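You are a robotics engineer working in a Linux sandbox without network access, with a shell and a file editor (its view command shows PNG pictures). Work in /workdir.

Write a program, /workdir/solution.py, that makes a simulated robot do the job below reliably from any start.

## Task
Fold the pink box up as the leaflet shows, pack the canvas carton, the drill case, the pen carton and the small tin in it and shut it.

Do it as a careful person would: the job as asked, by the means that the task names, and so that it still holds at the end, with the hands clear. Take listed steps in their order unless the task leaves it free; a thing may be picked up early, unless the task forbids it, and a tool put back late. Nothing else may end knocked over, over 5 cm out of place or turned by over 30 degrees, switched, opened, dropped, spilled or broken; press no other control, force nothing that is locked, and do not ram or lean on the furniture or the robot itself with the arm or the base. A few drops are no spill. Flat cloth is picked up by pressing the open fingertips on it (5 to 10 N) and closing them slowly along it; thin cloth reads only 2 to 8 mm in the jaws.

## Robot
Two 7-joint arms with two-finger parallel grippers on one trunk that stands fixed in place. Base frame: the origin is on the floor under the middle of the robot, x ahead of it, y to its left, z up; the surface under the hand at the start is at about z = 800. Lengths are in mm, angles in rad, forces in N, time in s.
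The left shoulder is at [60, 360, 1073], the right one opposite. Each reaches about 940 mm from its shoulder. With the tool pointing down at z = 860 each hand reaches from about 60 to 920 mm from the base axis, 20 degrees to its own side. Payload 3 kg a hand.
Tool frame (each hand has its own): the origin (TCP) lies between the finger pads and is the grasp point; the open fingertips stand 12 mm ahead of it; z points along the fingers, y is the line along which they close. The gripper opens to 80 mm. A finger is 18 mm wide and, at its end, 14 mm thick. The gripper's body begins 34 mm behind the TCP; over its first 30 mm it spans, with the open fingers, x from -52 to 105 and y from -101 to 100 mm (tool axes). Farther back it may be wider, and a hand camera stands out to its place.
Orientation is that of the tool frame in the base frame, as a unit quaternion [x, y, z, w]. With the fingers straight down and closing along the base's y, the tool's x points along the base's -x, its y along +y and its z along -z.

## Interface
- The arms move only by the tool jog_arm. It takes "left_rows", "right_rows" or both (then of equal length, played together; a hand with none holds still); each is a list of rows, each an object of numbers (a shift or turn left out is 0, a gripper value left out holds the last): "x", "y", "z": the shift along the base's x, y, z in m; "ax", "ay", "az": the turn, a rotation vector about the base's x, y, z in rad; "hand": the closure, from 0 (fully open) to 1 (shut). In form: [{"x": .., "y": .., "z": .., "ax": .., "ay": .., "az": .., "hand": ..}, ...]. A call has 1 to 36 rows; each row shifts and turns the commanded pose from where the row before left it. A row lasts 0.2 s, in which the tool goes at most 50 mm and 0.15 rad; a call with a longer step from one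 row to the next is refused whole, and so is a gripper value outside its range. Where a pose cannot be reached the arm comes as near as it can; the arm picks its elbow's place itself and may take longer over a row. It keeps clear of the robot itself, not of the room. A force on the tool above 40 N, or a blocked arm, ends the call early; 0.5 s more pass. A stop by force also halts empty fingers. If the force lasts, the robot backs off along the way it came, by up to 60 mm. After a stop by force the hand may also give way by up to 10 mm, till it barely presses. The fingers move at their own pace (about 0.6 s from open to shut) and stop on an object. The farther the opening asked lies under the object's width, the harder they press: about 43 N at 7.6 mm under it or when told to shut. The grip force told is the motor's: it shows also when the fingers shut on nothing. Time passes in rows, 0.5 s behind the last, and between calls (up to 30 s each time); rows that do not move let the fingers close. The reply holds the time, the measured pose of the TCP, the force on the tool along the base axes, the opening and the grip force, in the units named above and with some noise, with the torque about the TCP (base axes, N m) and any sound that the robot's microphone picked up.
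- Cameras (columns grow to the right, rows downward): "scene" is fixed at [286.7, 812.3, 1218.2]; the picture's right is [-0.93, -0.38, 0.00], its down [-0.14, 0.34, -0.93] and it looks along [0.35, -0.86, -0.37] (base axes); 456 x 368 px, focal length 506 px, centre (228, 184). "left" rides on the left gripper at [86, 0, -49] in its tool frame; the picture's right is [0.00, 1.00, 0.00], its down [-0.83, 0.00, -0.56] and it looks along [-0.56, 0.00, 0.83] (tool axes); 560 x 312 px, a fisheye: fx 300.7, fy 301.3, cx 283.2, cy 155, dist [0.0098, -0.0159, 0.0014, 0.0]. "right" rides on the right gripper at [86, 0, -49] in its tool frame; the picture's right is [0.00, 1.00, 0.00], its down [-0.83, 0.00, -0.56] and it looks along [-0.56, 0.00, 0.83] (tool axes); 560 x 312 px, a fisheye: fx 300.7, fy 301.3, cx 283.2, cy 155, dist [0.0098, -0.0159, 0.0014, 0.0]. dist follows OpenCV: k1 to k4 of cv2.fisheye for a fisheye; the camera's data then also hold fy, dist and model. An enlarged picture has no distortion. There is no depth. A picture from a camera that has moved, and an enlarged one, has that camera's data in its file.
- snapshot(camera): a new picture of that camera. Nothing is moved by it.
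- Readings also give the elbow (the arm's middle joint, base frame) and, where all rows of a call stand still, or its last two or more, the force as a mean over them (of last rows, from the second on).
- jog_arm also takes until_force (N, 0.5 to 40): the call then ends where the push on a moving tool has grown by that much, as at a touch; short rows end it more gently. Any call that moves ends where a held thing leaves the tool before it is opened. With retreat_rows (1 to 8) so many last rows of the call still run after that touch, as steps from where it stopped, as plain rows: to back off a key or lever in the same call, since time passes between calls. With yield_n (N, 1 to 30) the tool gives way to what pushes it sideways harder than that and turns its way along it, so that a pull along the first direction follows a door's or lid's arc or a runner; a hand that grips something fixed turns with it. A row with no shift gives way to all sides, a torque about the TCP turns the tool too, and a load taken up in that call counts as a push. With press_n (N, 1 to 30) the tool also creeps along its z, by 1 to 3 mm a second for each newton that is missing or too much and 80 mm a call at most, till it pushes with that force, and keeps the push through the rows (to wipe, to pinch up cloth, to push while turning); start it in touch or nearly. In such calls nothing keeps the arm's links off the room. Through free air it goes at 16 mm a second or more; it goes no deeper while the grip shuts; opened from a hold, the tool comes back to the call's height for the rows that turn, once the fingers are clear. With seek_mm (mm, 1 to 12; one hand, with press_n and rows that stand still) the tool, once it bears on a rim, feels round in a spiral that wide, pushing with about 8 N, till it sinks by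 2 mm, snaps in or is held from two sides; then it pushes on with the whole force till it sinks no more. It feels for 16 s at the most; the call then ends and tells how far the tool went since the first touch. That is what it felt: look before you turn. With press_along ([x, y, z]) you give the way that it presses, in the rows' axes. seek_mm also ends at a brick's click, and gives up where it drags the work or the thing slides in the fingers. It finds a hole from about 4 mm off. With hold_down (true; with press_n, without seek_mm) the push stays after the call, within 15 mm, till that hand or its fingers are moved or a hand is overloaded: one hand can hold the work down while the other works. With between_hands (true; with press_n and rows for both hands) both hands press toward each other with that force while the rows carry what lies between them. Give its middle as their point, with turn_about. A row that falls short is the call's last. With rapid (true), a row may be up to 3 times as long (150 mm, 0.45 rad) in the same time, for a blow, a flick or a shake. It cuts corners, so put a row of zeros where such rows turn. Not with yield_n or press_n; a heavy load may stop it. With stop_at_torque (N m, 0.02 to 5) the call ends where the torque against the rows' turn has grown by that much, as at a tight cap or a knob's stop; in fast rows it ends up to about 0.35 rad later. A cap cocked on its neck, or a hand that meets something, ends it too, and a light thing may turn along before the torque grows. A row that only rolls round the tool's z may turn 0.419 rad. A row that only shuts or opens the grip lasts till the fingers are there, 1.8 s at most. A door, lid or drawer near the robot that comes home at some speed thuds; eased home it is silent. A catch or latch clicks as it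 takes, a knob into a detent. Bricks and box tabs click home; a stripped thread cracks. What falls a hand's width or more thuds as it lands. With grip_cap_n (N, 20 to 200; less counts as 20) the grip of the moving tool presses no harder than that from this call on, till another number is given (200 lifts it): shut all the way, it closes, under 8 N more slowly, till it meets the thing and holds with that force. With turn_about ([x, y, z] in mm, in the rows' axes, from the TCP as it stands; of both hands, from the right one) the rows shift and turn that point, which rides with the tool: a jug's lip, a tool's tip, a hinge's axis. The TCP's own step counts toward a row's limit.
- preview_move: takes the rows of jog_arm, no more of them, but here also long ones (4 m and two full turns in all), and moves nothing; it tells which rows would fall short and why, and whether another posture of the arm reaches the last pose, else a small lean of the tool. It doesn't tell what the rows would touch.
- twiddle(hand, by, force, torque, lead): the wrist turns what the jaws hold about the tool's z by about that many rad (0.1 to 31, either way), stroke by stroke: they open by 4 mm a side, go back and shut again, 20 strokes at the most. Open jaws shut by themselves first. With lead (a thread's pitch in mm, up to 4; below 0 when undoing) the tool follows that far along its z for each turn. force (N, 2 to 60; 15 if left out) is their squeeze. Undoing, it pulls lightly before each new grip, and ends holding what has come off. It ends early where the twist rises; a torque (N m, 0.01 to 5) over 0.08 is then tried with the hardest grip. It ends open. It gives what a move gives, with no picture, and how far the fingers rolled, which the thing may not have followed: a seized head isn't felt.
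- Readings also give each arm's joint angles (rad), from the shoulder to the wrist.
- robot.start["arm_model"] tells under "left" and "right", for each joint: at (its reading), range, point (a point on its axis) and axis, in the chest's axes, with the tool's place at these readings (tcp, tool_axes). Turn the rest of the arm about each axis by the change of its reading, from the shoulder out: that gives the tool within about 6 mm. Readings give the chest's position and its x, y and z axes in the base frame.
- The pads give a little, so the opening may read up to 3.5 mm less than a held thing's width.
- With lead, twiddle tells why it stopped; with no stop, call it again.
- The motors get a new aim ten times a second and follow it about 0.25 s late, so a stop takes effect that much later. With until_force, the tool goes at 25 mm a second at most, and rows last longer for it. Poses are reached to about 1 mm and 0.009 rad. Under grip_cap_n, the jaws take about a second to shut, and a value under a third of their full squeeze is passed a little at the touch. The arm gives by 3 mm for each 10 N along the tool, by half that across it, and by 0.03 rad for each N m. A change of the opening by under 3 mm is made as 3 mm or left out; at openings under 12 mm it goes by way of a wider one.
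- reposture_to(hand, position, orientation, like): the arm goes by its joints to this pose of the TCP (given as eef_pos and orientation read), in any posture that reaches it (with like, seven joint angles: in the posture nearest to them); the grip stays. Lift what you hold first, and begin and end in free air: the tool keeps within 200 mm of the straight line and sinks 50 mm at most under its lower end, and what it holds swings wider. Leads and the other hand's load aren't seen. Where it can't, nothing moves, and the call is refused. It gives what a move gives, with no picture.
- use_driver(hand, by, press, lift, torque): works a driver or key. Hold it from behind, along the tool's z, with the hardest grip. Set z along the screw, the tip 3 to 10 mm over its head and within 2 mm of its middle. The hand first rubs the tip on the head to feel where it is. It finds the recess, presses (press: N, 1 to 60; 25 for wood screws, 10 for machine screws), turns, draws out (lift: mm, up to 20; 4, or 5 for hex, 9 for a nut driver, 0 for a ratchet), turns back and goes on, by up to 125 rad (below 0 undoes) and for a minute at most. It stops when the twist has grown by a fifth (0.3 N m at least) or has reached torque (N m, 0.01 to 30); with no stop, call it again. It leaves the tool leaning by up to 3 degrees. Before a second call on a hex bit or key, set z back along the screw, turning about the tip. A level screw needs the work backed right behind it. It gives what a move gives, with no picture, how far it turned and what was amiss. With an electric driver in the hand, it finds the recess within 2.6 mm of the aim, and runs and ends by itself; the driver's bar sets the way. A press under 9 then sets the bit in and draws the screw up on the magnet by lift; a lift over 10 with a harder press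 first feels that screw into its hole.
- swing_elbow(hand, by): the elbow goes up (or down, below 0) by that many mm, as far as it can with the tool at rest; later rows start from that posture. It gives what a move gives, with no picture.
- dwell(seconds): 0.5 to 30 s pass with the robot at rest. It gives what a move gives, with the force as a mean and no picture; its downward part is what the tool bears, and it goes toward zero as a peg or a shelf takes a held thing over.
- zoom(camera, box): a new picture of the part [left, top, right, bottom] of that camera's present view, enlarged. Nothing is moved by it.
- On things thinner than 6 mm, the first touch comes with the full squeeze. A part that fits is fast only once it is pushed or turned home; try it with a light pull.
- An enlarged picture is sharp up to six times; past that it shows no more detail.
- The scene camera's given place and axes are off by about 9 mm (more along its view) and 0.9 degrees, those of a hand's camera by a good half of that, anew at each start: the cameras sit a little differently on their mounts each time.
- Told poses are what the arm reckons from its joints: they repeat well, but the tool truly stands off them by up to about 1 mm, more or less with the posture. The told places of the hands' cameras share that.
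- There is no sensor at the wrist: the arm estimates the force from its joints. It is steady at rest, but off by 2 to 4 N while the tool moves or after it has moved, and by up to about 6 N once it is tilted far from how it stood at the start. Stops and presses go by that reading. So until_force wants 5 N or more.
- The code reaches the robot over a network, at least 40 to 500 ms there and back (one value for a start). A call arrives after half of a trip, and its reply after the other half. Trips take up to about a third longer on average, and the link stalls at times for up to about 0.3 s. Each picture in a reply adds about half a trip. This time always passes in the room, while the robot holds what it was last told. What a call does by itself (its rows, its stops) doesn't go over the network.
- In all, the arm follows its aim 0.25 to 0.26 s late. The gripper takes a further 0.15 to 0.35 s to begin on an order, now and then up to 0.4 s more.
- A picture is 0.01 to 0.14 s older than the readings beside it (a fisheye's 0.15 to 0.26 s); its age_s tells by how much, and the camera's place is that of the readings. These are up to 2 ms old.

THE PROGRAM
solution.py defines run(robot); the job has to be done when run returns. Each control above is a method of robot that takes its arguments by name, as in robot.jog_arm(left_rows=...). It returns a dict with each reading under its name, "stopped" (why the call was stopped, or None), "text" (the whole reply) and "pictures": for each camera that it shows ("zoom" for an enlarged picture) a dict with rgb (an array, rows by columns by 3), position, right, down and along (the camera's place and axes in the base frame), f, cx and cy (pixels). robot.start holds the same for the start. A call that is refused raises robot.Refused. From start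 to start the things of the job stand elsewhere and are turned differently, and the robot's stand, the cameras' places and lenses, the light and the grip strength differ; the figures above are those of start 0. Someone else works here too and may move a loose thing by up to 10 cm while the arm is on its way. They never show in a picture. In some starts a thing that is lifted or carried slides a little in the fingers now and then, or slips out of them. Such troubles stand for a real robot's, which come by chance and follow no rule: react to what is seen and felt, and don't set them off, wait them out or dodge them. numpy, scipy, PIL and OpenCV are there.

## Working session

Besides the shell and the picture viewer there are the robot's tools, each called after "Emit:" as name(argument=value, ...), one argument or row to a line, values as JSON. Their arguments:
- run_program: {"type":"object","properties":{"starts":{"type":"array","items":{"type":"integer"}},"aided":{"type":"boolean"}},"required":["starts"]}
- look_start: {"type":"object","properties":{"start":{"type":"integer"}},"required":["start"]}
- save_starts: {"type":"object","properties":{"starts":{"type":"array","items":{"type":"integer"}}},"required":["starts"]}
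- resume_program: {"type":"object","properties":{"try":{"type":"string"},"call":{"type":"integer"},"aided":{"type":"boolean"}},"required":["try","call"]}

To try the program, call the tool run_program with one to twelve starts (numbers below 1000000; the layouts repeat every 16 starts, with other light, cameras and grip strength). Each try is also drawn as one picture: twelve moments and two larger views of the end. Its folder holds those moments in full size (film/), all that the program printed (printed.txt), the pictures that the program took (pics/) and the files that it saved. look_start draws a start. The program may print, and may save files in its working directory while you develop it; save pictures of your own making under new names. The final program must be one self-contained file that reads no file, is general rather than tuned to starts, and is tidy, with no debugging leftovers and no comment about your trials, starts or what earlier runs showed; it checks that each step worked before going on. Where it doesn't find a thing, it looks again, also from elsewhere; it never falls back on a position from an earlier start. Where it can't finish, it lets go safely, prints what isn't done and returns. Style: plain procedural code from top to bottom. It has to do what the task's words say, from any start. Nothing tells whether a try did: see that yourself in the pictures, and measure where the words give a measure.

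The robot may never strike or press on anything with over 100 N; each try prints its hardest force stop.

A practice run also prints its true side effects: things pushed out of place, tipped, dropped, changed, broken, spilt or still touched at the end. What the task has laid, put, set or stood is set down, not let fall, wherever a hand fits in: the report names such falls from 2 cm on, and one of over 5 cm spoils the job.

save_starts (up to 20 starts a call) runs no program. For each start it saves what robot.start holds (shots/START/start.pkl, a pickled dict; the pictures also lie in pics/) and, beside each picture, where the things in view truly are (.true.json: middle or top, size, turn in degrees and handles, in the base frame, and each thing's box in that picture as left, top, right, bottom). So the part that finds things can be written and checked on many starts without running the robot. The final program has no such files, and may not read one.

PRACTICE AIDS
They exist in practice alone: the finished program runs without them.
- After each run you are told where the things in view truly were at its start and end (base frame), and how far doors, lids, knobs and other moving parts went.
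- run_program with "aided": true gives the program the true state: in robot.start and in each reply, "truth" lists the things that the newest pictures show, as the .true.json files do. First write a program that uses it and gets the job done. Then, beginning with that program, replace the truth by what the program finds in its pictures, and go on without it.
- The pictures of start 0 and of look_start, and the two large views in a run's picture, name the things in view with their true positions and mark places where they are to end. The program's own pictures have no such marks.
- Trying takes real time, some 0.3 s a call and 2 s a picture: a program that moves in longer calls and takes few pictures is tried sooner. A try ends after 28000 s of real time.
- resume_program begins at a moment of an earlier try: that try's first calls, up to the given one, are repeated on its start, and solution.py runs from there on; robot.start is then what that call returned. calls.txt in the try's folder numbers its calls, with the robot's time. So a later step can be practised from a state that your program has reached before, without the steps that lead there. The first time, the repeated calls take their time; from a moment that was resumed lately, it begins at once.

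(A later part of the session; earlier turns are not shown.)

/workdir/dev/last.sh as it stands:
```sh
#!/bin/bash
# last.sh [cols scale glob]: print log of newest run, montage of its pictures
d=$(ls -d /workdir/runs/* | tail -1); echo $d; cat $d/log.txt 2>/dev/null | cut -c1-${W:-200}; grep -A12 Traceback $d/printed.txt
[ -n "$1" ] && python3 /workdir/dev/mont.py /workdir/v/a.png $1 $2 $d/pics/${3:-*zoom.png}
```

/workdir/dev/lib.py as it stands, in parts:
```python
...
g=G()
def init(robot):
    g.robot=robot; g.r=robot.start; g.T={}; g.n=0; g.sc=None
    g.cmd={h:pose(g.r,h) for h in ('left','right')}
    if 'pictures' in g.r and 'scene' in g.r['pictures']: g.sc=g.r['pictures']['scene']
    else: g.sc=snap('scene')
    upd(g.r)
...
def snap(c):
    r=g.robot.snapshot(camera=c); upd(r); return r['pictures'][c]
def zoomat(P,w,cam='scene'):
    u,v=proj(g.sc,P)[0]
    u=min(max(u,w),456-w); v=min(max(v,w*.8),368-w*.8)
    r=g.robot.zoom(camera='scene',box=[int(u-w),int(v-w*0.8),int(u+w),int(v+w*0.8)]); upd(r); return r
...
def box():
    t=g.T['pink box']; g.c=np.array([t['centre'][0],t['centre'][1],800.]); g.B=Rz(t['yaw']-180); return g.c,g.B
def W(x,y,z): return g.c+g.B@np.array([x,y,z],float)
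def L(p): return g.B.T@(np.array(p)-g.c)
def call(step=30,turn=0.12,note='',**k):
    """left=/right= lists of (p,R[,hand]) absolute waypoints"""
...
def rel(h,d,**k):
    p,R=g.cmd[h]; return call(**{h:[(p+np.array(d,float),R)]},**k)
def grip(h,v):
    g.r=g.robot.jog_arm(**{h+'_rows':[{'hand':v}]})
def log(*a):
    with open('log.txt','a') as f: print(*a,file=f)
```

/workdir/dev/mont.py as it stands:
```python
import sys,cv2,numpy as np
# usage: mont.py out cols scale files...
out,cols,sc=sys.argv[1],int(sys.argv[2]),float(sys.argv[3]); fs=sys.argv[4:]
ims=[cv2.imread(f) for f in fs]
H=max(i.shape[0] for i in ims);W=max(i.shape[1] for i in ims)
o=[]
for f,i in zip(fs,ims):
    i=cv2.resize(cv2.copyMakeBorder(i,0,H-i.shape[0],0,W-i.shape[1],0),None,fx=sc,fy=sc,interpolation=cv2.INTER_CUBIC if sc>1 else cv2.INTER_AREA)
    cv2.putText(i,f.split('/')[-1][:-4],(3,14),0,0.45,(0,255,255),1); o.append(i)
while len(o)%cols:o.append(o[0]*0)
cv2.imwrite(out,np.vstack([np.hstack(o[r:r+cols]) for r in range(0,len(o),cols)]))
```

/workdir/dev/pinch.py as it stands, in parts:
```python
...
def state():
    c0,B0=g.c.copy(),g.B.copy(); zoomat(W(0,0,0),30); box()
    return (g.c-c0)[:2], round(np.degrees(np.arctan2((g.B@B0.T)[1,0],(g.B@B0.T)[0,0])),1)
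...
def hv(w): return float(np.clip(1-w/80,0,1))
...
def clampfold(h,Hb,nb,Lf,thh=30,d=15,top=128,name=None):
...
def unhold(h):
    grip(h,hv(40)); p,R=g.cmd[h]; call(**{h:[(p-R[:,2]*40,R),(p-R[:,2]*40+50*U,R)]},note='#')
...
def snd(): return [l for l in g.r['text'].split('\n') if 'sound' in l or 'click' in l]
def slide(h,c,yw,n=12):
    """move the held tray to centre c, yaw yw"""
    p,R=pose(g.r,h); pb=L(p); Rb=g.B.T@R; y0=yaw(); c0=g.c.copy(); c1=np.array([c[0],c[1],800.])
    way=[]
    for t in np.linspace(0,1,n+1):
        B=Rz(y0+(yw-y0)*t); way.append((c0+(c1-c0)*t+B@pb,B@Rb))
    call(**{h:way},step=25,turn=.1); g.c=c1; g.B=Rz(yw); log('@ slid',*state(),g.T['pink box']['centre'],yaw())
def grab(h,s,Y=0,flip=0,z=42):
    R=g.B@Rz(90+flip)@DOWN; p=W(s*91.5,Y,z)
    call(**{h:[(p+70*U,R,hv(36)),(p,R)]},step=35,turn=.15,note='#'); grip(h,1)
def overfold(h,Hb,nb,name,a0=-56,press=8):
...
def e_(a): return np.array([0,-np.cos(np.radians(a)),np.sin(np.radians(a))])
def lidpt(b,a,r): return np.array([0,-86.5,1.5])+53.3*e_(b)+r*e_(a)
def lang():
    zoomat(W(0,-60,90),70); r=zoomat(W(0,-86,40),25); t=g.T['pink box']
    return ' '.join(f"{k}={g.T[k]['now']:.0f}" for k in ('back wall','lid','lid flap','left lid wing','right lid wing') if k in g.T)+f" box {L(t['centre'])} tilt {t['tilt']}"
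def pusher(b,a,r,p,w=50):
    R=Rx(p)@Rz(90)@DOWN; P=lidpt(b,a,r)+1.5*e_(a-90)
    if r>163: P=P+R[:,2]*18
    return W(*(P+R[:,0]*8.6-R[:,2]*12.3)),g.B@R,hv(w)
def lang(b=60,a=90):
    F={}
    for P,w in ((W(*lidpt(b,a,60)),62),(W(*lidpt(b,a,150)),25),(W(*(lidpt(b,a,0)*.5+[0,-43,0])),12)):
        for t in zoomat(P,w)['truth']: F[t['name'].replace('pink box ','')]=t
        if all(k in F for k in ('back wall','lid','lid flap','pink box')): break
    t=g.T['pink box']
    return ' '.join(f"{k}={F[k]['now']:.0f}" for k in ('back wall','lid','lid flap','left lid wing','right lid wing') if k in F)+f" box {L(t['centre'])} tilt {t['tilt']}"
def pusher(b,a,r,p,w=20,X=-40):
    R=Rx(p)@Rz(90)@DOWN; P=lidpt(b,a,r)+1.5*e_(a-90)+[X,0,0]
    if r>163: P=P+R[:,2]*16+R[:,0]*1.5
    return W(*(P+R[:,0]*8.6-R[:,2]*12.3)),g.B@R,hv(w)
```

```bash
cd /workdir; dev/last.sh | grep -v '^#'
```

```text
/workdir/runs/030_start13
 l [-136.2  308.7  200.1] err [0.2 0.  0.1] 0.4 F [ 0.5 -0.2 -0.7] w 50.6
 r [-60.  -11.7  42.2] err [1.2 1.  0. ] 0.4 F [-0.6  2.3  2.6] w 2.8
@ slid [2. 0.] -0.0 [625.0, -180.0, 802.0] -25.0
 r [ -38.9 -308.7  -12.2] err [ 1.2 -0.1  0.6] 0.4 F [1.3 2.3 0.7] w 19.8
back wall=0 lid=-0 lid flap=94 left lid wing=94 right lid wing=94 box [0. 0. 1.] tilt 0
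 l [-30.1  99.1  67.7] err [-0.1 -0.1  1.3] 0.5 F [1.4 2.8 2.5] w 59.6
 l [-29.8 100.4  59.1] err [0.7 1.  3.7] 0.4 F [2.2 3.9 8.7] w 59.5
 r [ -39.8 -280.4   99.9] err [0.4 0.4 0.3] 0.4 F [-1.8 -0.6 -0.4] w 19.8
lid=13 lid flap=94 left lid wing=94 right lid wing=94 box [-0.9 -0.4  3. ] tilt 1
 r [-39.6 -94.5 210.7] err [ 1.   1.2 -0.1] 0.3 F [0.4 0.8 1.8] w 19.8
lid=10 lid flap=94 left lid wing=94 right lid wing=94 box [-0.5 -1.3  1. ] tilt 0
 r [-39.6   5.7 169.5] err [0.9 1.  0.5] 0.5 F [-1.   0.2  3.8] w 19.9
lid=45 lid flap=94 left lid wing=94 right lid wing=94 box [-0.5 -1.3  1. ] tilt 0
 r [-39.6 -31.  107.4] err [0.8 0.7 0.1] 0.4 F [-1.8  3.   3.6] w 19.8
back wall=90 lid=58 lid flap=94 right lid wing=94 box [-0.5 -1.3  1. ] tilt 0
 r [-39.5 -28.7 100.7] err [1.  1.  0.8] 0.4 F [-2.4  2.1  3.7] w 19.7
84 156 back wall=90 lid=64 lid flap=94 right lid wing=94 box [-0.5 -1.3  1. ] tilt 0
 r [-39.6 -28.2  95.3] err [1.  1.2 0.6] 0.4 F [-1.5  3.3  3.7] w 19.8
82 160 back wall=90 lid=68 lid flap=94 right lid wing=94 box [-0.5 -1.3  1. ] tilt 0
 r [-39.6 -26.6  90.4] err [1.  1.  0.9] 0.3 F [-2.   2.7  2.9] w 19.8
82 164 back wall=90 lid=72 lid flap=94 right lid wing=94 box [-0.5 -1.3  1. ] tilt 0
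 r [-39.2 -25.8  88.4] err [ 0.3 -1.3  3.9] 0.3 F [-7.2 -4.7 12.8] w 19.9
84 168 back wall=91 lid=73 lid flap=94 right lid wing=94 box [ 0.4 -0.9  1. ] tilt 0
 r [-38.3 -23.5  87.8] err [ 0.9 -2.3  8.5] 0.4 F [-10.8  -8.8  26.7] w 19.8
86 172 back wall=91 lid=73 lid flap=95 right lid wing=94 box [0.5 1.3 1. ] tilt 0
 r [-37.  -22.2  88.8] err [ 1.1 -4.9 16.1] 0.6 F [-0.6  0.1  5.1] w 19.7 stops so far: 1, the hardest at 46 N stopped in row 2 (right hand): the force on the tool passed its limit at 46 N (the readin
89 177 back wall=91 lid=73 lid flap=96 right lid wing=94 box [1.9 3.1 1. ] tilt 0
 l [-28.6 142.1  98. ] err [-1.3 -1.1 -0.7] 0.2 F [1.7 2.6 3.6] w 59.6 stops so far: 1, the hardest at 46 N
 r [-36.3 -19.5  88.5] err [ 2.4 -3.7 19.9] 0.8 F [-2.5  2.5  6.9] w 19.6 stops so far: 2, the hardest at 48 N stopped in row 5 (right hand): the force on the tool passed its limit at 48 N (the readin
back wall=90 lid=73 lid flap=95 right lid wing=94 box [2.8 5.7 1. ] tilt 0
 r [-36.1 -19.3  88.1] err [0.2 0.1 5.6] 0.2 F [-5.6 -0.4 21.7] w 19.7 stops so far: 2, the hardest at 48 N
back wall=91 lid=73 lid flap=94 right lid wing=94 box [2.8 5.7 1. ] tilt 0
 r [-36.5 -20.2 141.6] err [-0.5 -0.6 -0.9] 0.2 F [0.2 3.7 1.8] w 19.8 stops so far: 2, the hardest at 48 N
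lid=57 lid flap=94 left lid wing=94 right lid wing=94 box [2.9 8.  1. ] tilt 0
```

```bash
cd /workdir
tail -1 runs/030_start13/calls.txt
cat > solution.py <<'E'
import sys; sys.path.insert(0,'/workdir/dev')
from pinch import *
def run(robot):
    init(robot); zoomat(np.array([631,-174,800.]),60); box(); xe=523
    R=g.B@Rx(-45)@Rz(-90)@DOWN
    T=lambda Y,z:(W(-10,Y,z)-R[:,2]*12.3+R[:,0]*8.6,R,hv(40))
    call(right=[pusher(90,150,78,0),pusher(90,163,78,0)],step=8); log(lang(90,163))
    rel('right',(0,0,-2.5)); log(lang(90,163))
    call(left=[T(100,73),T(84,72)],step=15); log(lang(90,163))
    call(left=[T(76,72)],step=4); log(lang(90,163))
    call(left=[T(70,72)],step=4); log(lang(90,163))
    call(right=[pusher(90,169,78,0)],step=4); log(lang(90,169),snd())
    call(left=[T(110,85),T(150,130)],step=25); log(lang(90,169))
    for a in (174,178,180): call(right=[pusher(90,a,78,0)],step=4); log(a,lang(90,a),snd())
    rel('right',(0,0,-5),step=5); log(lang(90,180),snd()); rel('right',(0,0,90),step=10); log(lang(90,180)); 
    robot.dwell(seconds=10); log(lang(90,180)); snap('right'); snap('scene')
E
```

```text
360 523.0 s snapshot
```

Emit:
resume_program(
  try="030_start13",
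  call=360,
  aided=true,
)

```text
start 13: the program ran to its end; ended at 559 s after 33 calls; force stops 2, the hardest at 48 N; side effects: kit box lid is still touched; picture: runs/031_start13/film.png
truly, at the start (base frame, mm): pink box middle [660.0, -290.0, 801.0], turned -174.0 degrees; canvas carton middle [636.0, 262.0, 810.0], turned 89.0 degrees; pink box inside top [660.0, -291.0, 803.0], turned -174.0 degrees; drill case middle [639.0, -19.0, 810.0], turned -80.0 degrees; pen carton middle [564.0, 200.0, 809.0], turned 103.0 degrees; small tin middle [653.0, 150.0, 809.0], turned 172.0 degrees; pink box right side middle [542.0, -302.0, 801.0], turned to 0.0 degrees (shut 90.0, open 0.0); pink box front wall middle [648.0, -177.0, 801.0], turned to -0.0 degrees (shut 90.0, open 0.0); pink box back wall middle [672.0, -402.0, 801.0], turned to -0.0 degrees (shut 90.0, open 0.0); pink box right front ear middle [531.0, -190.0, 801.0], turned to -0.0 degrees (shut 90.0, open 0.0); pink box right back ear middle [554.0, -414.0, 801.0], turned to 0.0 degrees (shut 90.0, open 0.0); pink box wall top middle [645.0, -147.0, 801.0], turned to -0.0 degrees (shut 90.0, open 0.0); pink box left side middle [777.0, -277.0, 801.0], turned to 0.0 degrees (shut 90.0, open 0.0); pink box inner wall middle [642.0, -118.0, 801.0], turned to -0.0 degrees (shut 90.0, open 0.0); pink box left front ear middle [765.0, -165.0, 801.0], turned to -0.0 degrees (shut 90.0, open 0.0); pink box left back ear middle [789.0, -389.0, 801.0], turned to 0.0 degrees (shut 90.0, open 0.0)
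truly, at the end (base frame, mm): pink box middle [630.0, -174.0, 801.0], turned 154.0 degrees; canvas carton middle [590.0, -158.0, 813.0], turned 65.0 degrees; pink box inside top [630.0, -175.0, 803.0], turned 154.0 degrees; drill case middle [650.0, -154.0, 813.0], turned -116.0 degrees; pen carton middle [676.0, -204.0, 812.0], turned 63.0 degrees; small tin middle [650.0, 154.0, 809.0], turned 175.0 degrees; pink box lid middle [614.0, -208.0, 910.0], turned to 57.0 degrees (shut 90.0, open 0.0); pink box lid flap middle [646.0, -142.0, 950.0], turned to 92.9 degrees (shut 90.0, open 0.0); pink box right lid wing middle [544.0, -155.0, 898.0], turned to 93.5 degrees (shut 90.0, open 0.0); pink box wall top middle [667.0, -99.0, 855.0], turned to 89.7 degrees (shut 90.0, open 0.0); pink box front wall middle [669.0, -96.0, 828.0], turned to 89.5 degrees (shut 90.0, open 0.0); pink box inner wall middle [666.0, -102.0, 828.0], turned to 89.5 degrees (shut 90.0, open 0.0); pink box left lid wing middle [698.0, -230.0, 898.0], turned to 93.3 degrees (shut 90.0, open 0.0); pink box right side middle [548.0, -133.0, 828.0], turned to 89.6 degrees (shut 90.0, open 0.0); pink box right front ear middle [611.0, -71.0, 828.0], turned to 89.6 degrees (shut 90.0, open 0.0); pink box right back ear middle [538.0, -221.0, 828.0], turned to 88.9 degrees (shut 90.0, open 0.0)
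truly, parts that move: pink box right side turns from 90 (shut) to 0 (open) degrees: 0 at the start, 0 to 89.7 on the way, 89.6 at the end; pink box front wall turns from 90 (shut) to 0 (open) degrees: -0 at the start, -0 to 90.2 on the way, 89.5 at the end; pink box back wall turns from 90 (shut) to 0 (open) degrees: -0 at the start, -0 to 90.8 on the way, 88.7 at the end; pink box right front ear turns from 90 (shut) to 0 (open) degrees: -0 at the start, -0 to 89.8 on the way, 89.6 at the end; pink box right back ear turns from 90 (shut) to 0 (open) degrees: 0 at the start, 0 to 98.2 on the way, 88.9 at the end; pink box wall top turns from 90 (shut) to 0 (open) degrees: -0 at the start, -0 to 89.8 on the way, 89.7 at the end; pink box left side turns from 90 (shut) to 0 (open) degrees: 0 at the start, 0 to 89.1 on the way, 89.1 at the end; pink box inner wall turns from 90 (shut) to 0 (open) degrees: -0 at the start, -0 to 89.7 on the way, 89.5 at the end
```

```bash
cd /workdir; dev/last.sh | grep -v '^#'
```

```text
/workdir/runs/031_start13
 r [-39.1 -20.9  91.2] err [ 0.8 -0.4 -0.1] 0.2 F [-1.4  1.4  4.5] w 19.7 stops so far: 2, the hardest at 48 N
back wall=88 lid=75 lid flap=94 right lid wing=94 box [0. 0. 1.] tilt 0
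 r [-39.2 -20.6  89.1] err [ 0.8 -0.   0.3] 0.2 F [-1.3  2.1  5.8] w 19.8 stops so far: 2, the hardest at 48 N
back wall=88 lid=77 lid flap=94 right lid wing=94 box [0. 0. 1.] tilt 0
 l [-9.4 99.1 74.7] err [0.7 0.  0.1] 0.1 F [0.7 3.6 1.1] w 40.3 stops so far: 2, the hardest at 48 N
back wall=88 lid=77 lid flap=94 right lid wing=94 box [0. 0. 1.] tilt 0
 l [-9.5 90.8 75.2] err [ 0.5 -0.2  0.6] 0.2 F [0.8 4.1 3.3] w 40.3 stops so far: 2, the hardest at 48 N
back wall=88 lid=77 lid flap=94 right lid wing=94 box [0. 0. 1.] tilt 0
 l [-9.8 85.1 74.5] err [ 0.3  0.2 -0.1] 0.1 F [1.4 4.2 2.2] w 40.3 stops so far: 2, the hardest at 48 N
back wall=88 lid=77 lid flap=105 right lid wing=94 box [0. 0. 1.] tilt 0
 r [-38.6 -18.7  83.6] err [ 1.3 -0.5  0.1] 0.2 F [-2.5  0.3  6.2] w 19.8 stops so far: 2, the hardest at 48 N
back wall=88 lid=81 lid flap=108 right lid wing=94 box [0. 0. 1.] tilt 0 []
 l [-10.  164.9 132.5] err [ 0.1  0.1 -0.1] 0.2 F [1.3 2.9 0.6] w 40.3 stops so far: 2, the hardest at 48 N
back wall=88 lid=81 lid flap=94 right lid wing=94 box [0. 0. 1.] tilt 0
 r [-39.1 -17.4  76.9] err [ 0.9 -0.1  0.2] 0.2 F [-0.8  1.2  4.8] w 19.8 stops so far: 2, the hardest at 48 N
174 back wall=88 lid=86 lid flap=94 right lid wing=94 box [0. 0. 1.] tilt 0 []
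 r [-38.7 -17.6  71.5] err [ 1.  -0.9  0.2] 0.2 F [-2.3  0.   5.8] w 19.8 stops so far: 2, the hardest at 48 N
178 back wall=88 lid=90 lid flap=94 right lid wing=94 box [0. 0. 1.] tilt 0 []
 r [-39.3 -16.9  68.6] err [ 0.7 -0.2  0. ] 0.2 F [-0.9  0.6  5.3] w 19.8 stops so far: 2, the hardest at 48 N
180 back wall=88 lid=92 lid flap=94 right lid wing=94 box [0. 0. 1.] tilt 0 []
 r [-39.3 -16.5  65.6] err [0.9 0.2 2. ] 0.2 F [-1.7 -0.5  8.3] w 19.8 stops so far: 2, the hardest at 48 N
back wall=89 lid=94 lid flap=93 right lid wing=94 box [0. 0. 1.] tilt 0 []
 r [-39.  -17.1 153.2] err [ 0.8 -0.5 -0.4] 0.2 F [-2.4  0.6  1.2] w 19.8 stops so far: 2, the hardest at 48 N
lid=57 lid flap=93 left lid wing=93 right lid wing=94 box [-0.9 -0.4  1. ] tilt 0
lid=57 lid flap=93 left lid wing=93 right lid wing=94 box [-0.9 -0.4  1. ] tilt 0
```

```bash
cd /workdir
cat >> dev/pinch.py <<'E'
SLOT={'drill case':((30,24),0,52,22),'canvas carton':((-7,-10),24,45,0),'pen carton':((-43,-5),0,26,-22),'small tin':((33,-57),0,45,22)}
def pickup(h,c,yw,wd,off=0,tin=False):
    sh=np.array([60,360 if h=='left' else -360])
    az=np.degrees(np.arctan2(c[1]-sh[1],c[0]-sh[0])); a=az if tin else (yw-az+90)%180-90+az
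    R0=Rz(a)@DOWN; p0=np.array([c[0],c[1],822.3])+R0[:,0]*off
    p,R=g.cmd[h]
    call(**{h:[(np.r_[p[:2],max(p[2],920)],R),(p0+100*U,R0,hv(wd+22)),(p0,R0)]},step=35,turn=.15,note='#')
    g.r=g.robot.jog_arm(**{h+'_rows':[{'hand':1}]},grip_cap_n=20)
    call(**{h:[(p0+90*U,R0)]},step=20)
def putdown(h,p1,R1,wd):
    call(**{h:[(p1+87*U,R1),(p1+25*U,R1)]},step=30,turn=.15,note='#'); call(**{h:[(p1-1*U,R1)]},step=6,until_force=8)
    grip(h,hv(wd+5))
def pack(name,c,yw):
    (X,Y),off,wd,push=SLOT[name]; h='right'
    pickup(h,c,yw,wd,off,name=='small tin')
    R1=g.B@Rz(90)@DOWN; putdown(h,W(X,Y-off,25.3),R1,wd)
    if push:
        s=np.sign(push); face=X-s*wd/2
        call(right=[(W(X,Y,44),R1)],note='#'); call(right=[(W(face-s*21,Y,44),R1,1)],note='#'); grip(h,1)
        call(right=[(W(face-s*21,Y,26),R1),(W(face+push-s*14,Y,26),R1),(W(face+push-s*18,Y,30),R1)],step=8)
    rel(h,(0,0,90),note='#'); snap(h); st=state()
    if name in g.T: log('@ placed',name,L(g.T[name]['centre']),g.T[name]['yaw'],g.T[name]['tilt'],*st)
def flappt(b,a,th,r): return lidpt(b,a,163.2)+r*e_(a+th)+1.5*e_(a+th-90)
def tipat(P,p,w=40,X=0):
    R=Rx(p)@Rz(90)@DOWN
    return W(*(P+[X,0,0]+R[:,0]*8.6-R[:,2]*12.3)),g.B@R,hv(w)
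def cornerat(b,a,p,s=12):
    return tipat(lidpt(b,a,163.2)+1.5*e_(a-90)+(Rx(p)@np.array([0,-1.5,-s])),p)
def cradle(phi,dz=0,w=70):
    R=Rx(phi+9)@DOWN; A=np.array([0,-89.3,55.5+dz])+R[:,2]*10
    return W(*(A+R[:,1]*w/2-R[:,2]*12.3)),g.B@R,hv(w)
def tucker(P,w=40):
    R=Rx(-45)@Rz(-90)@DOWN
    return W(*(P-R[:,2]*12.3+R[:,0]*8.6)),g.B@R,hv(w)
E
cat > solution.py <<'E'
import sys; sys.path.insert(0,'/workdir/dev')
from pinch import *
def run(robot):
    init(robot); zoomat(np.array([720,-270,800.]),60); box(); xe=523
    park=(np.array([400,450,1050.]),DOWN)
    call(left=[park],step=45)
    clampfold('right',(86.7,-260),(1,0),44,d=13,top=124,name='left lid wing')
    clampfold('right',(-86.7,-260),(-1,0),44,d=13,top=124,name='right lid wing')
    grab('right',-1); slide('right',(xe+102,-270),-25); unhold('right')
    clampfold('right',(0,-303),(0,-1),44,d=13,top=124,name='lid flap')
    grab('right',-1); slide('right',(xe+108,-270),0); unhold('right'); snap('scene')
    overfold('right',(86.7,-237),(1,0),'left lid wing')
    overfold('right',(-86.7,-237),(-1,0),'right lid wing'); snap('scene')
    pack('drill case',(639,-19),-80)
    pack('small tin',(653,150),0)
    pack('pen carton',(564,200),103)
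    call(right=[(np.array([500,-450,1000.]),DOWN)],step=45,turn=.15)
    pickup('left',(636,262),89,45); putdown('left',np.array([xe+100,-50,822.3]),DOWN,45); grip('left',0); rel('left',(0,0,100)); call(left=[park],step=45,turn=.15)
    pack('canvas carton',(xe+100,-50),0); snap('scene')
E
```

```text
(no output)
```

Emit:
resume_program(
  try="026_start13",
  call=171,
  aided=true,
)

```text
start 13: the program ran to its end; ended at 466 s after 137 calls; force stops 0; side effects: none; picture: runs/032_start13/film.png
truly, at the start (base frame, mm): pink box middle [660.0, -290.0, 801.0], turned -174.0 degrees; canvas carton middle [636.0, 262.0, 810.0], turned 89.0 degrees; pink box inside top [660.0, -291.0, 803.0], turned -174.0 degrees; drill case middle [639.0, -19.0, 810.0], turned -80.0 degrees; pen carton middle [564.0, 200.0, 809.0], turned 103.0 degrees; small tin middle [653.0, 150.0, 809.0], turned 172.0 degrees; pink box right side middle [542.0, -302.0, 801.0], turned to 0.0 degrees (shut 90.0, open 0.0); pink box front wall middle [648.0, -177.0, 801.0], turned to -0.0 degrees (shut 90.0, open 0.0); pink box back wall middle [672.0, -402.0, 801.0], turned to -0.0 degrees (shut 90.0, open 0.0); pink box right front ear middle [531.0, -190.0, 801.0], turned to -0.0 degrees (shut 90.0, open 0.0); pink box right back ear middle [554.0, -414.0, 801.0], turned to 0.0 degrees (shut 90.0, open 0.0); pink box wall top middle [645.0, -147.0, 801.0], turned to -0.0 degrees (shut 90.0, open 0.0); pink box left side middle [777.0, -277.0, 801.0], turned to 0.0 degrees (shut 90.0, open 0.0); pink box inner wall middle [642.0, -118.0, 801.0], turned to -0.0 degrees (shut 90.0, open 0.0); pink box left front ear middle [765.0, -165.0, 801.0], turned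 to -0.0 degrees (shut 90.0, open 0.0); pink box left back ear middle [789.0, -389.0, 801.0], turned to 0.0 degrees (shut 90.0, open 0.0)
truly, at the end (base frame, mm): pink box middle [638.0, -267.0, 801.0], turned 179.0 degrees; canvas carton middle [631.0, -276.0, 813.0], turned -90.0 degrees; pink box inside top [638.0, -269.0, 803.0], turned 179.0 degrees; drill case middle [687.0, -244.0, 813.0], turned -91.0 degrees; pen carton middle [575.0, -271.0, 812.0], turned 89.0 degrees; small tin middle [688.0, -324.0, 812.0], turned -137.0 degrees; pink box right back ear middle [574.0, -348.0, 828.0], turned to 91.0 degrees (shut 90.0, open 0.0); pink box left back ear middle [698.0, -351.0, 828.0], turned to 90.7 degrees (shut 90.0, open 0.0); pink box right side middle [546.0, -265.0, 828.0], turned to 90.3 degrees (shut 90.0, open 0.0); pink box wall top middle [640.0, -183.0, 855.0], turned to 89.6 degrees (shut 90.0, open 0.0); pink box left side middle [729.0, -269.0, 828.0], turned to 89.2 degrees (shut 90.0, open 0.0); pink box back wall middle [635.0, -380.0, 802.0], turned to 0.0 degrees (shut 90.0, open 0.0); pink box inner wall middle [640.0, -187.0, 828.0], turned to 89.7 degrees (shut 90.0, open 0.0); pink box front wall middle [640.0, -180.0, 828.0], turned to 89.5 degrees (shut 90.0, open 0.0); pink box lid middle [632.0, -488.0, 802.0], turned to -0.0 degrees (shut 90.0, open 0.0); pink box right lid wing middle [546.0, -489.0, 822.0], turned to 94.2 degrees (shut 90.0, open 0.0)
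truly, parts that move: pink box right side turns from 90 (shut) to 0 (open) degrees: 0 at the start, 0 to 90.4 on the way, 90.3 at the end; pink box front wall turns from 90 (shut) to 0 (open) degrees: -0 at the start, -0 to 89.5 on the way, 89.5 at the end; pink box back wall turns from 90 (shut) to 0 (open) degrees: -0 at the start, -0.5 to 1.3 on the way, 0 at the end; pink box right front ear turns from 90 (shut) to 0 (open) degrees: -0 at the start, -0 to 89.6 on the way, 89.6 at the end; pink box right back ear turns from 90 (shut) to 0 (open) degrees: 0 at the start, 0 to 91.3 on the way, 91 at the end; pink box wall top turns from 90 (shut) to 0 (open) degrees: -0 at the start, -0 to 89.6 on the way, 89.6 at the end; pink box left side turns from 90 (shut) to 0 (open) degrees: 0 at the start, 0 to 89.2 on the way, 89.2 at the end; pink box inner wall turns from 90 (shut) to 0 (open) degrees: -0 at the start, -0 to 89.7 on the way, 89.7 at the end
```

```bash
cd /workdir; dev/last.sh 2 1.2 '*right.png' | grep -v '^#' | sed -n '/@ set/,$p' | tail -32;  tail -1 runs/032_start13/calls.txt
```

```text
 r [  56.  -236.5   24.9] err [4.1 0.5 6.7] 0.4 F [ 8.4  1.2 15.3] w 31.7
@ 130 133.0 [3. 0.] 0.0
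 r [  47.3 -237.4   17. ] err [ 4.1 -0.4 10.7] 1.0 F [-0.1  0.1 25.5] w 31.8
@ flat 172.0 [-5. -1.] 0.0
@ rest 94.8 [-4.  2.] -2.0
 r [ -79.2 -237.8   20.6] err [ 1.4 -0.8  4.9] 1.4 F [-7.5  0.6 22.5] w 77.9
@ set 63.4
 r [ -51.1 -238.3   24.1] err [ 0.8 -1.3  5.9] 0.9 F [-10.4   3.8  25.4] w 31.6
@ 130 131.2 [3. 0.] 0.0
 r [ -48.1 -237.8   16.4] err [ 1.  -0.7 10.1] 1.0 F [-7.1  0.6 33. ] w 33.0
@ flat 172.0 [6. 0.] 0.0
@ rest 94.3 [2. 2.] 2.0
 r [ -1.1 247.7 110.5] err [ 0.2 -0.3 -1.8] 0.5 F [0.  2.4 1.3] w 51.5
 r [30.1 23.6 23.7] err [ 0.1 -0.4 -0.6] 0.5 F [-1.4  1.2  3.2] w 51.5
 r [ 8.2 23.1 28.6] err [ 0.2 -0.9 -1.4] 0.6 F [-2.1  3.1  1.9] w 0.0
@ placed drill case [49.6 23.9 13. ] -91.0 0 [1. 0.] 0.0
 r [  8.6 417.3 110.3] err [-0.1  0.1 -2. ] 0.6 F [-1.2  2.3  1. ] w 43.7
 r [ 33.1 -58.   23.8] err [ 0.1 -1.  -0.5] 0.5 F [-0.3  0.3  5.4] w 43.7
 r [ 14.8 -58.   28.9] err [ 0.3 -1.  -1.1] 0.5 F [0.3 0.7 2. ] w 0.0
@ placed small tin [ 51.  -56.1  12. ] -137.0 0 [1. 0.] 0.0
 r [-82.2 465.7 110.9] err [-0.1  0.1 -1.4] 0.4 F [-1.   1.8  1. ] w 25.0
 r [-43.8  -5.9  22.9] err [-0.8 -0.9 -1.4] 0.6 F [ 1.3 -0.6  2.8] w 25.0 stopped in row 5 (right hand): the force on the tool changed by as much as was asked; the commanded pose now l
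 r [-33.5  -4.7  30. ] err [0.5 0.3 0. ] 0.1 F [-1.4  2.2  2.8] w 0.0
@ placed pen carton [-62.9  -5.1  12. ] 89.0 0 [0. 0.] 0.0
 r [-134.2 -185.1  200.8] err [0.6 0.3 0.8] 0.5 F [-1.6  1.9  0.8] w 0.0
 l [-11.2 530.1 112.5] err [0.1 1.2 0.2] 0.3 F [ 2.1  0.3 -0.8] w 43.4
 l [-18.5 217.4  22.4] err [0.3 0.7 1.1] 0.3 F [0.5 0.8 0.7] w 43.4 stopped in row 5 (left hand): the force on the tool changed by as much as was asked; the commanded pose now li
 l [-19.  217.4 123. ] err [-0.5  0.   0.6] 0.0 F [ 0.3  0.7 -0.8] w 79.4
 l [-251.3  712.2  249.1] err [-0.8 -0.5 -0.9] 0.5 F [ 0.2 -0.7  0.5] w 79.4
 r [-42.7 216.  113.2] err [ 0.1 -0.3  0.9] 0.3 F [-1.5  2.   1.7] w 43.6
 r [ -5.9 -33.9  25.9] err [1.1 0.1 1.6] 0.2 F [0.6 0.6 2.9] w 43.6 stopped in row 5 (right hand): the force on the tool changed by as much as was asked; the commanded pose now l
@ placed canvas carton [-6.8 -9.1 13. ] -90.0 0 [0. 0.] 0.0
308 466.1 s snapshot
```

View /workdir/v/a.png

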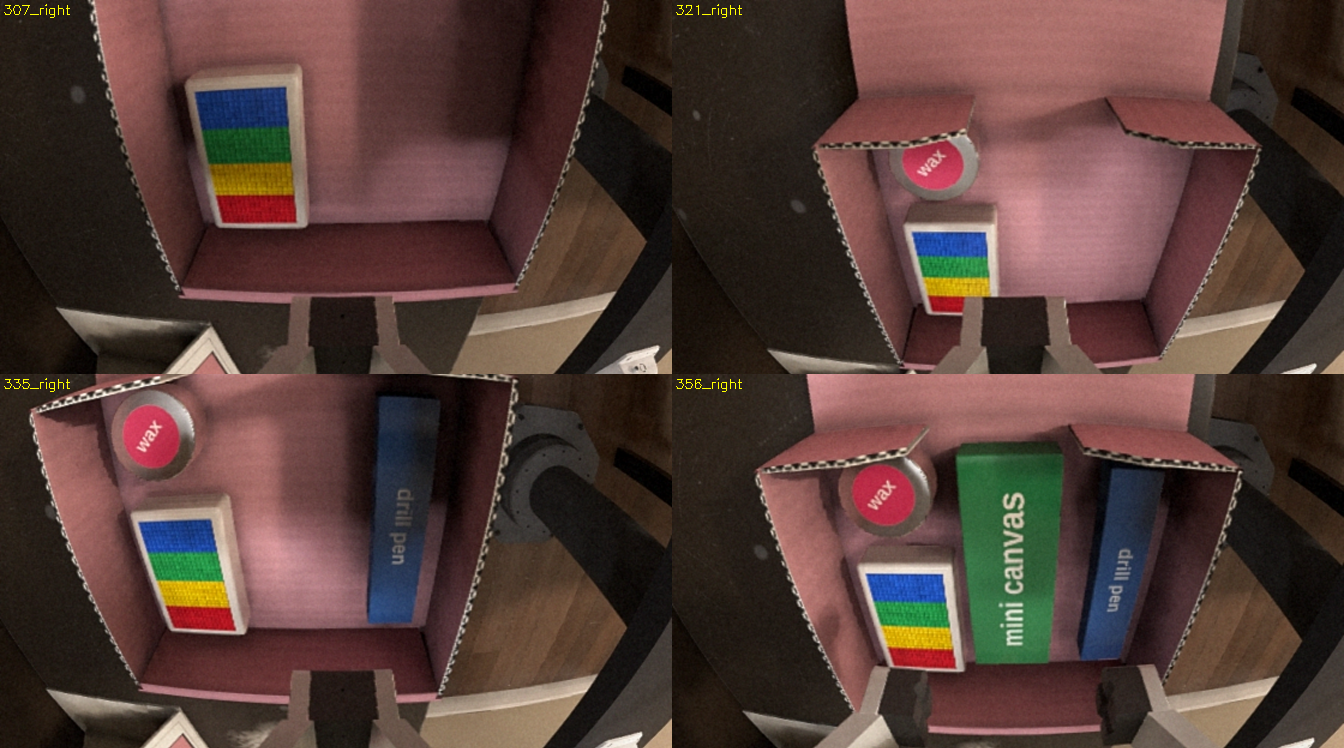

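```bash
cd /workdir
cat > solution.py <<'E'
import sys; sys.path.insert(0,'/workdir/dev')
from pinch import *
def run(robot):
    init(robot); zoomat(np.array([638,-267,800.]),60); box()
    g.r=robot.jog_arm(right_rows=[{'hand':hv(40)}],grip_cap_n=200)
    R=g.B@Rx(-45)@Rz(-90)@DOWN; p=W(-20,90.5,53.7)-R[:,2]*12.3
    q,Q,hh=tipat(flappt(0,0,64,28),25); back=g.B@np.array([0,-1.,0])
    call(right=[(q+back*35+110*U,Q,hh),(q+back*35,Q),(q+back*5,Q)],step=35,turn=.15)
    call(left=[(p+80*U,R,hv(60)),(p+4*U,R)],step=35,turn=.15); call(left=[(p-7*U,R)],step=5)
    call(right=[tipat(flappt(b,b,66,28),p_) for b,p_ in ((0,25),(10,28),(20,33),(30,40))],step=15); log(lang(30,30))
    call(right=[tipat(flappt(33,33,66,0),42),cornerat(38,38,42)],step=10); log(lang(38,38))
    call(right=[cornerat(b,b,p_) for b,p_ in ((50,38),(62,33),(75,28),(90,22))],step=20); log(lang(90,90))
    call(right=[cornerat(90,105,15),pusher(90,120,145,12,40,0),pusher(90,132,145,10,40,0)],step=20); log(lang(90,132))
    rel('left',g.B@(0,70,20))
    call(right=[pusher(90,a,140,5,40,0) for a in (145,155,166)],step=15); log(lang(90,166))
    call(right=[pusher(90,a,140,5,40,0) for a in (155,140)],step=15); rel('right',(0,-30,30)); log(lang(90,147)); box()
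    p,R,hh=cradle(33)
    call(right=[(p+100*U,g.B@Rz(45)@DOWN,hh),(p+g.B@(0,-10,25),R),(p,R)],step=25,turn=.15); log(lang(90,147))
    call(right=[cradle(27),cradle(22)],step=5); log(lang(90,158))
    call(left=[tucker(flappt(90,158,64,28)+[0,25,20]),tucker(flappt(90,158,64,28)+[0,5,3])],step=25)
    call(left=[tucker(flappt(90,158,t,28)) for t in (70,85)],step=4); log(lang(90,158))
    call(left=[tucker(flappt(90,158,t,28)) for t in (95,106)],step=4); log(lang(90,158))
    call(left=[tucker(np.array([0,70,z])) for z in (80,71,71)],right=[cradle(f) for f in (18.5,15,11.5)],step=40); log(lang(90,168))
    call(left=[tucker(np.array([0,100,75])),tucker(np.array([0,160,130]))],step=25); log(lang(90,168))
    call(right=[cradle(6),cradle(0)],step=5,turn=.04); log(lang(90,180),snd())
    call(right=[cradle(-4)],step=5,turn=.04); log(lang(90,180),snd())
    rel('right',(0,-10,90),step=10); log(lang(90,180)); 
    robot.dwell(seconds=10); log(lang(90,180)); snap('right'); snap('scene')
E
```

```text
(no output)
```

Emit:
resume_program(
  try="032_start13",
  call=308,
  aided=true,
)

```text
start 13: the program crashed; ended at 467 s after 1 calls; force stops 0; side effects: none; picture: runs/033_start13/film.png
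truly, at the start (base frame, mm): pink box middle [660.0, -290.0, 801.0], turned -174.0 degrees; canvas carton middle [636.0, 262.0, 810.0], turned 89.0 degrees; pink box inside top [660.0, -291.0, 803.0], turned -174.0 degrees; drill case middle [639.0, -19.0, 810.0], turned -80.0 degrees; pen carton middle [564.0, 200.0, 809.0], turned 103.0 degrees; small tin middle [653.0, 150.0, 809.0], turned 172.0 degrees; pink box right side middle [542.0, -302.0, 801.0], turned to 0.0 degrees (shut 90.0, open 0.0); pink box front wall middle [648.0, -177.0, 801.0], turned to -0.0 degrees (shut 90.0, open 0.0); pink box back wall middle [672.0, -402.0, 801.0], turned to -0.0 degrees (shut 90.0, open 0.0); pink box right front ear middle [531.0, -190.0, 801.0], turned to -0.0 degrees (shut 90.0, open 0.0); pink box right back ear middle [554.0, -414.0, 801.0], turned to 0.0 degrees (shut 90.0, open 0.0); pink box wall top middle [645.0, -147.0, 801.0], turned to -0.0 degrees (shut 90.0, open 0.0); pink box left side middle [777.0, -277.0, 801.0], turned to 0.0 degrees (shut 90.0, open 0.0); pink box inner wall middle [642.0, -118.0, 801.0], turned to -0.0 degrees (shut 90.0, open 0.0); pink box left front ear middle [765.0, -165.0, 801.0], turned to -0.0 degrees (shut 90.0, open 0.0); pink box left back ear middle [789.0, -389.0, 801.0], turned to 0.0 degrees (shut 90.0, open 0.0)
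truly, at the end (base frame, mm): 
truly, parts that move: pink box right side turns from 90 (shut) to 0 (open) degrees: 0 at the start, 0 to 90.4 on the way, 90.3 at the end; pink box front wall turns from 90 (shut) to 0 (open) degrees: -0 at the start, -0 to 89.5 on the way, 89.5 at the end; pink box back wall turns from 90 (shut) to 0 (open) degrees: -0 at the start, -0.5 to 1.3 on the way, 0 at the end; pink box right front ear turns from 90 (shut) to 0 (open) degrees: -0 at the start, -0 to 89.6 on the way, 89.6 at the end; pink box right back ear turns from 90 (shut) to 0 (open) degrees: 0 at the start, 0 to 91.3 on the way, 91 at the end; pink box wall top turns from 90 (shut) to 0 (open) degrees: -0 at the start, -0 to 89.6 on the way, 89.6 at the end; pink box left side turns from 90 (shut) to 0 (open) degrees: 0 at the start, 0 to 89.2 on the way, 89.2 at the end; pink box inner wall turns from 90 (shut) to 0 (open) degrees: -0 at the start, -0 to 89.7 on the way, 89.7 at the end
Traceback (most recent call last):
  File "solution.py", line 4, in run
    init(robot); zoomat(np.array([638,-267,800.]),60); box()
                                                       ~~~^^
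  File "/workdir/dev/lib.py", line 24, in box
    t=g.T['pink box']; g.c=np.array([t['centre'][0],t['centre'][1],800.]); g.B=Rz(t['yaw']-180); return g.c,g.B
      ~~~^^^^^^^^^^^^
KeyError: 'pink box'
```

```bash
cd /workdir; W=150 dev/last.sh | grep -v '^#'
```

```text
/workdir/runs/033_start13
Traceback (most recent call last):
  File "solution.py", line 4, in run
    init(robot); zoomat(np.array([638,-267,800.]),60); box()
                                                       ~~~^^
  File "/workdir/dev/lib.py", line 24, in box
    t=g.T['pink box']; g.c=np.array([t['centre'][0],t['centre'][1],800.]); g.B=Rz(t['yaw']-180); return g.c,g.B
      ~~~^^^^^^^^^^^^
KeyError: 'pink box'
```

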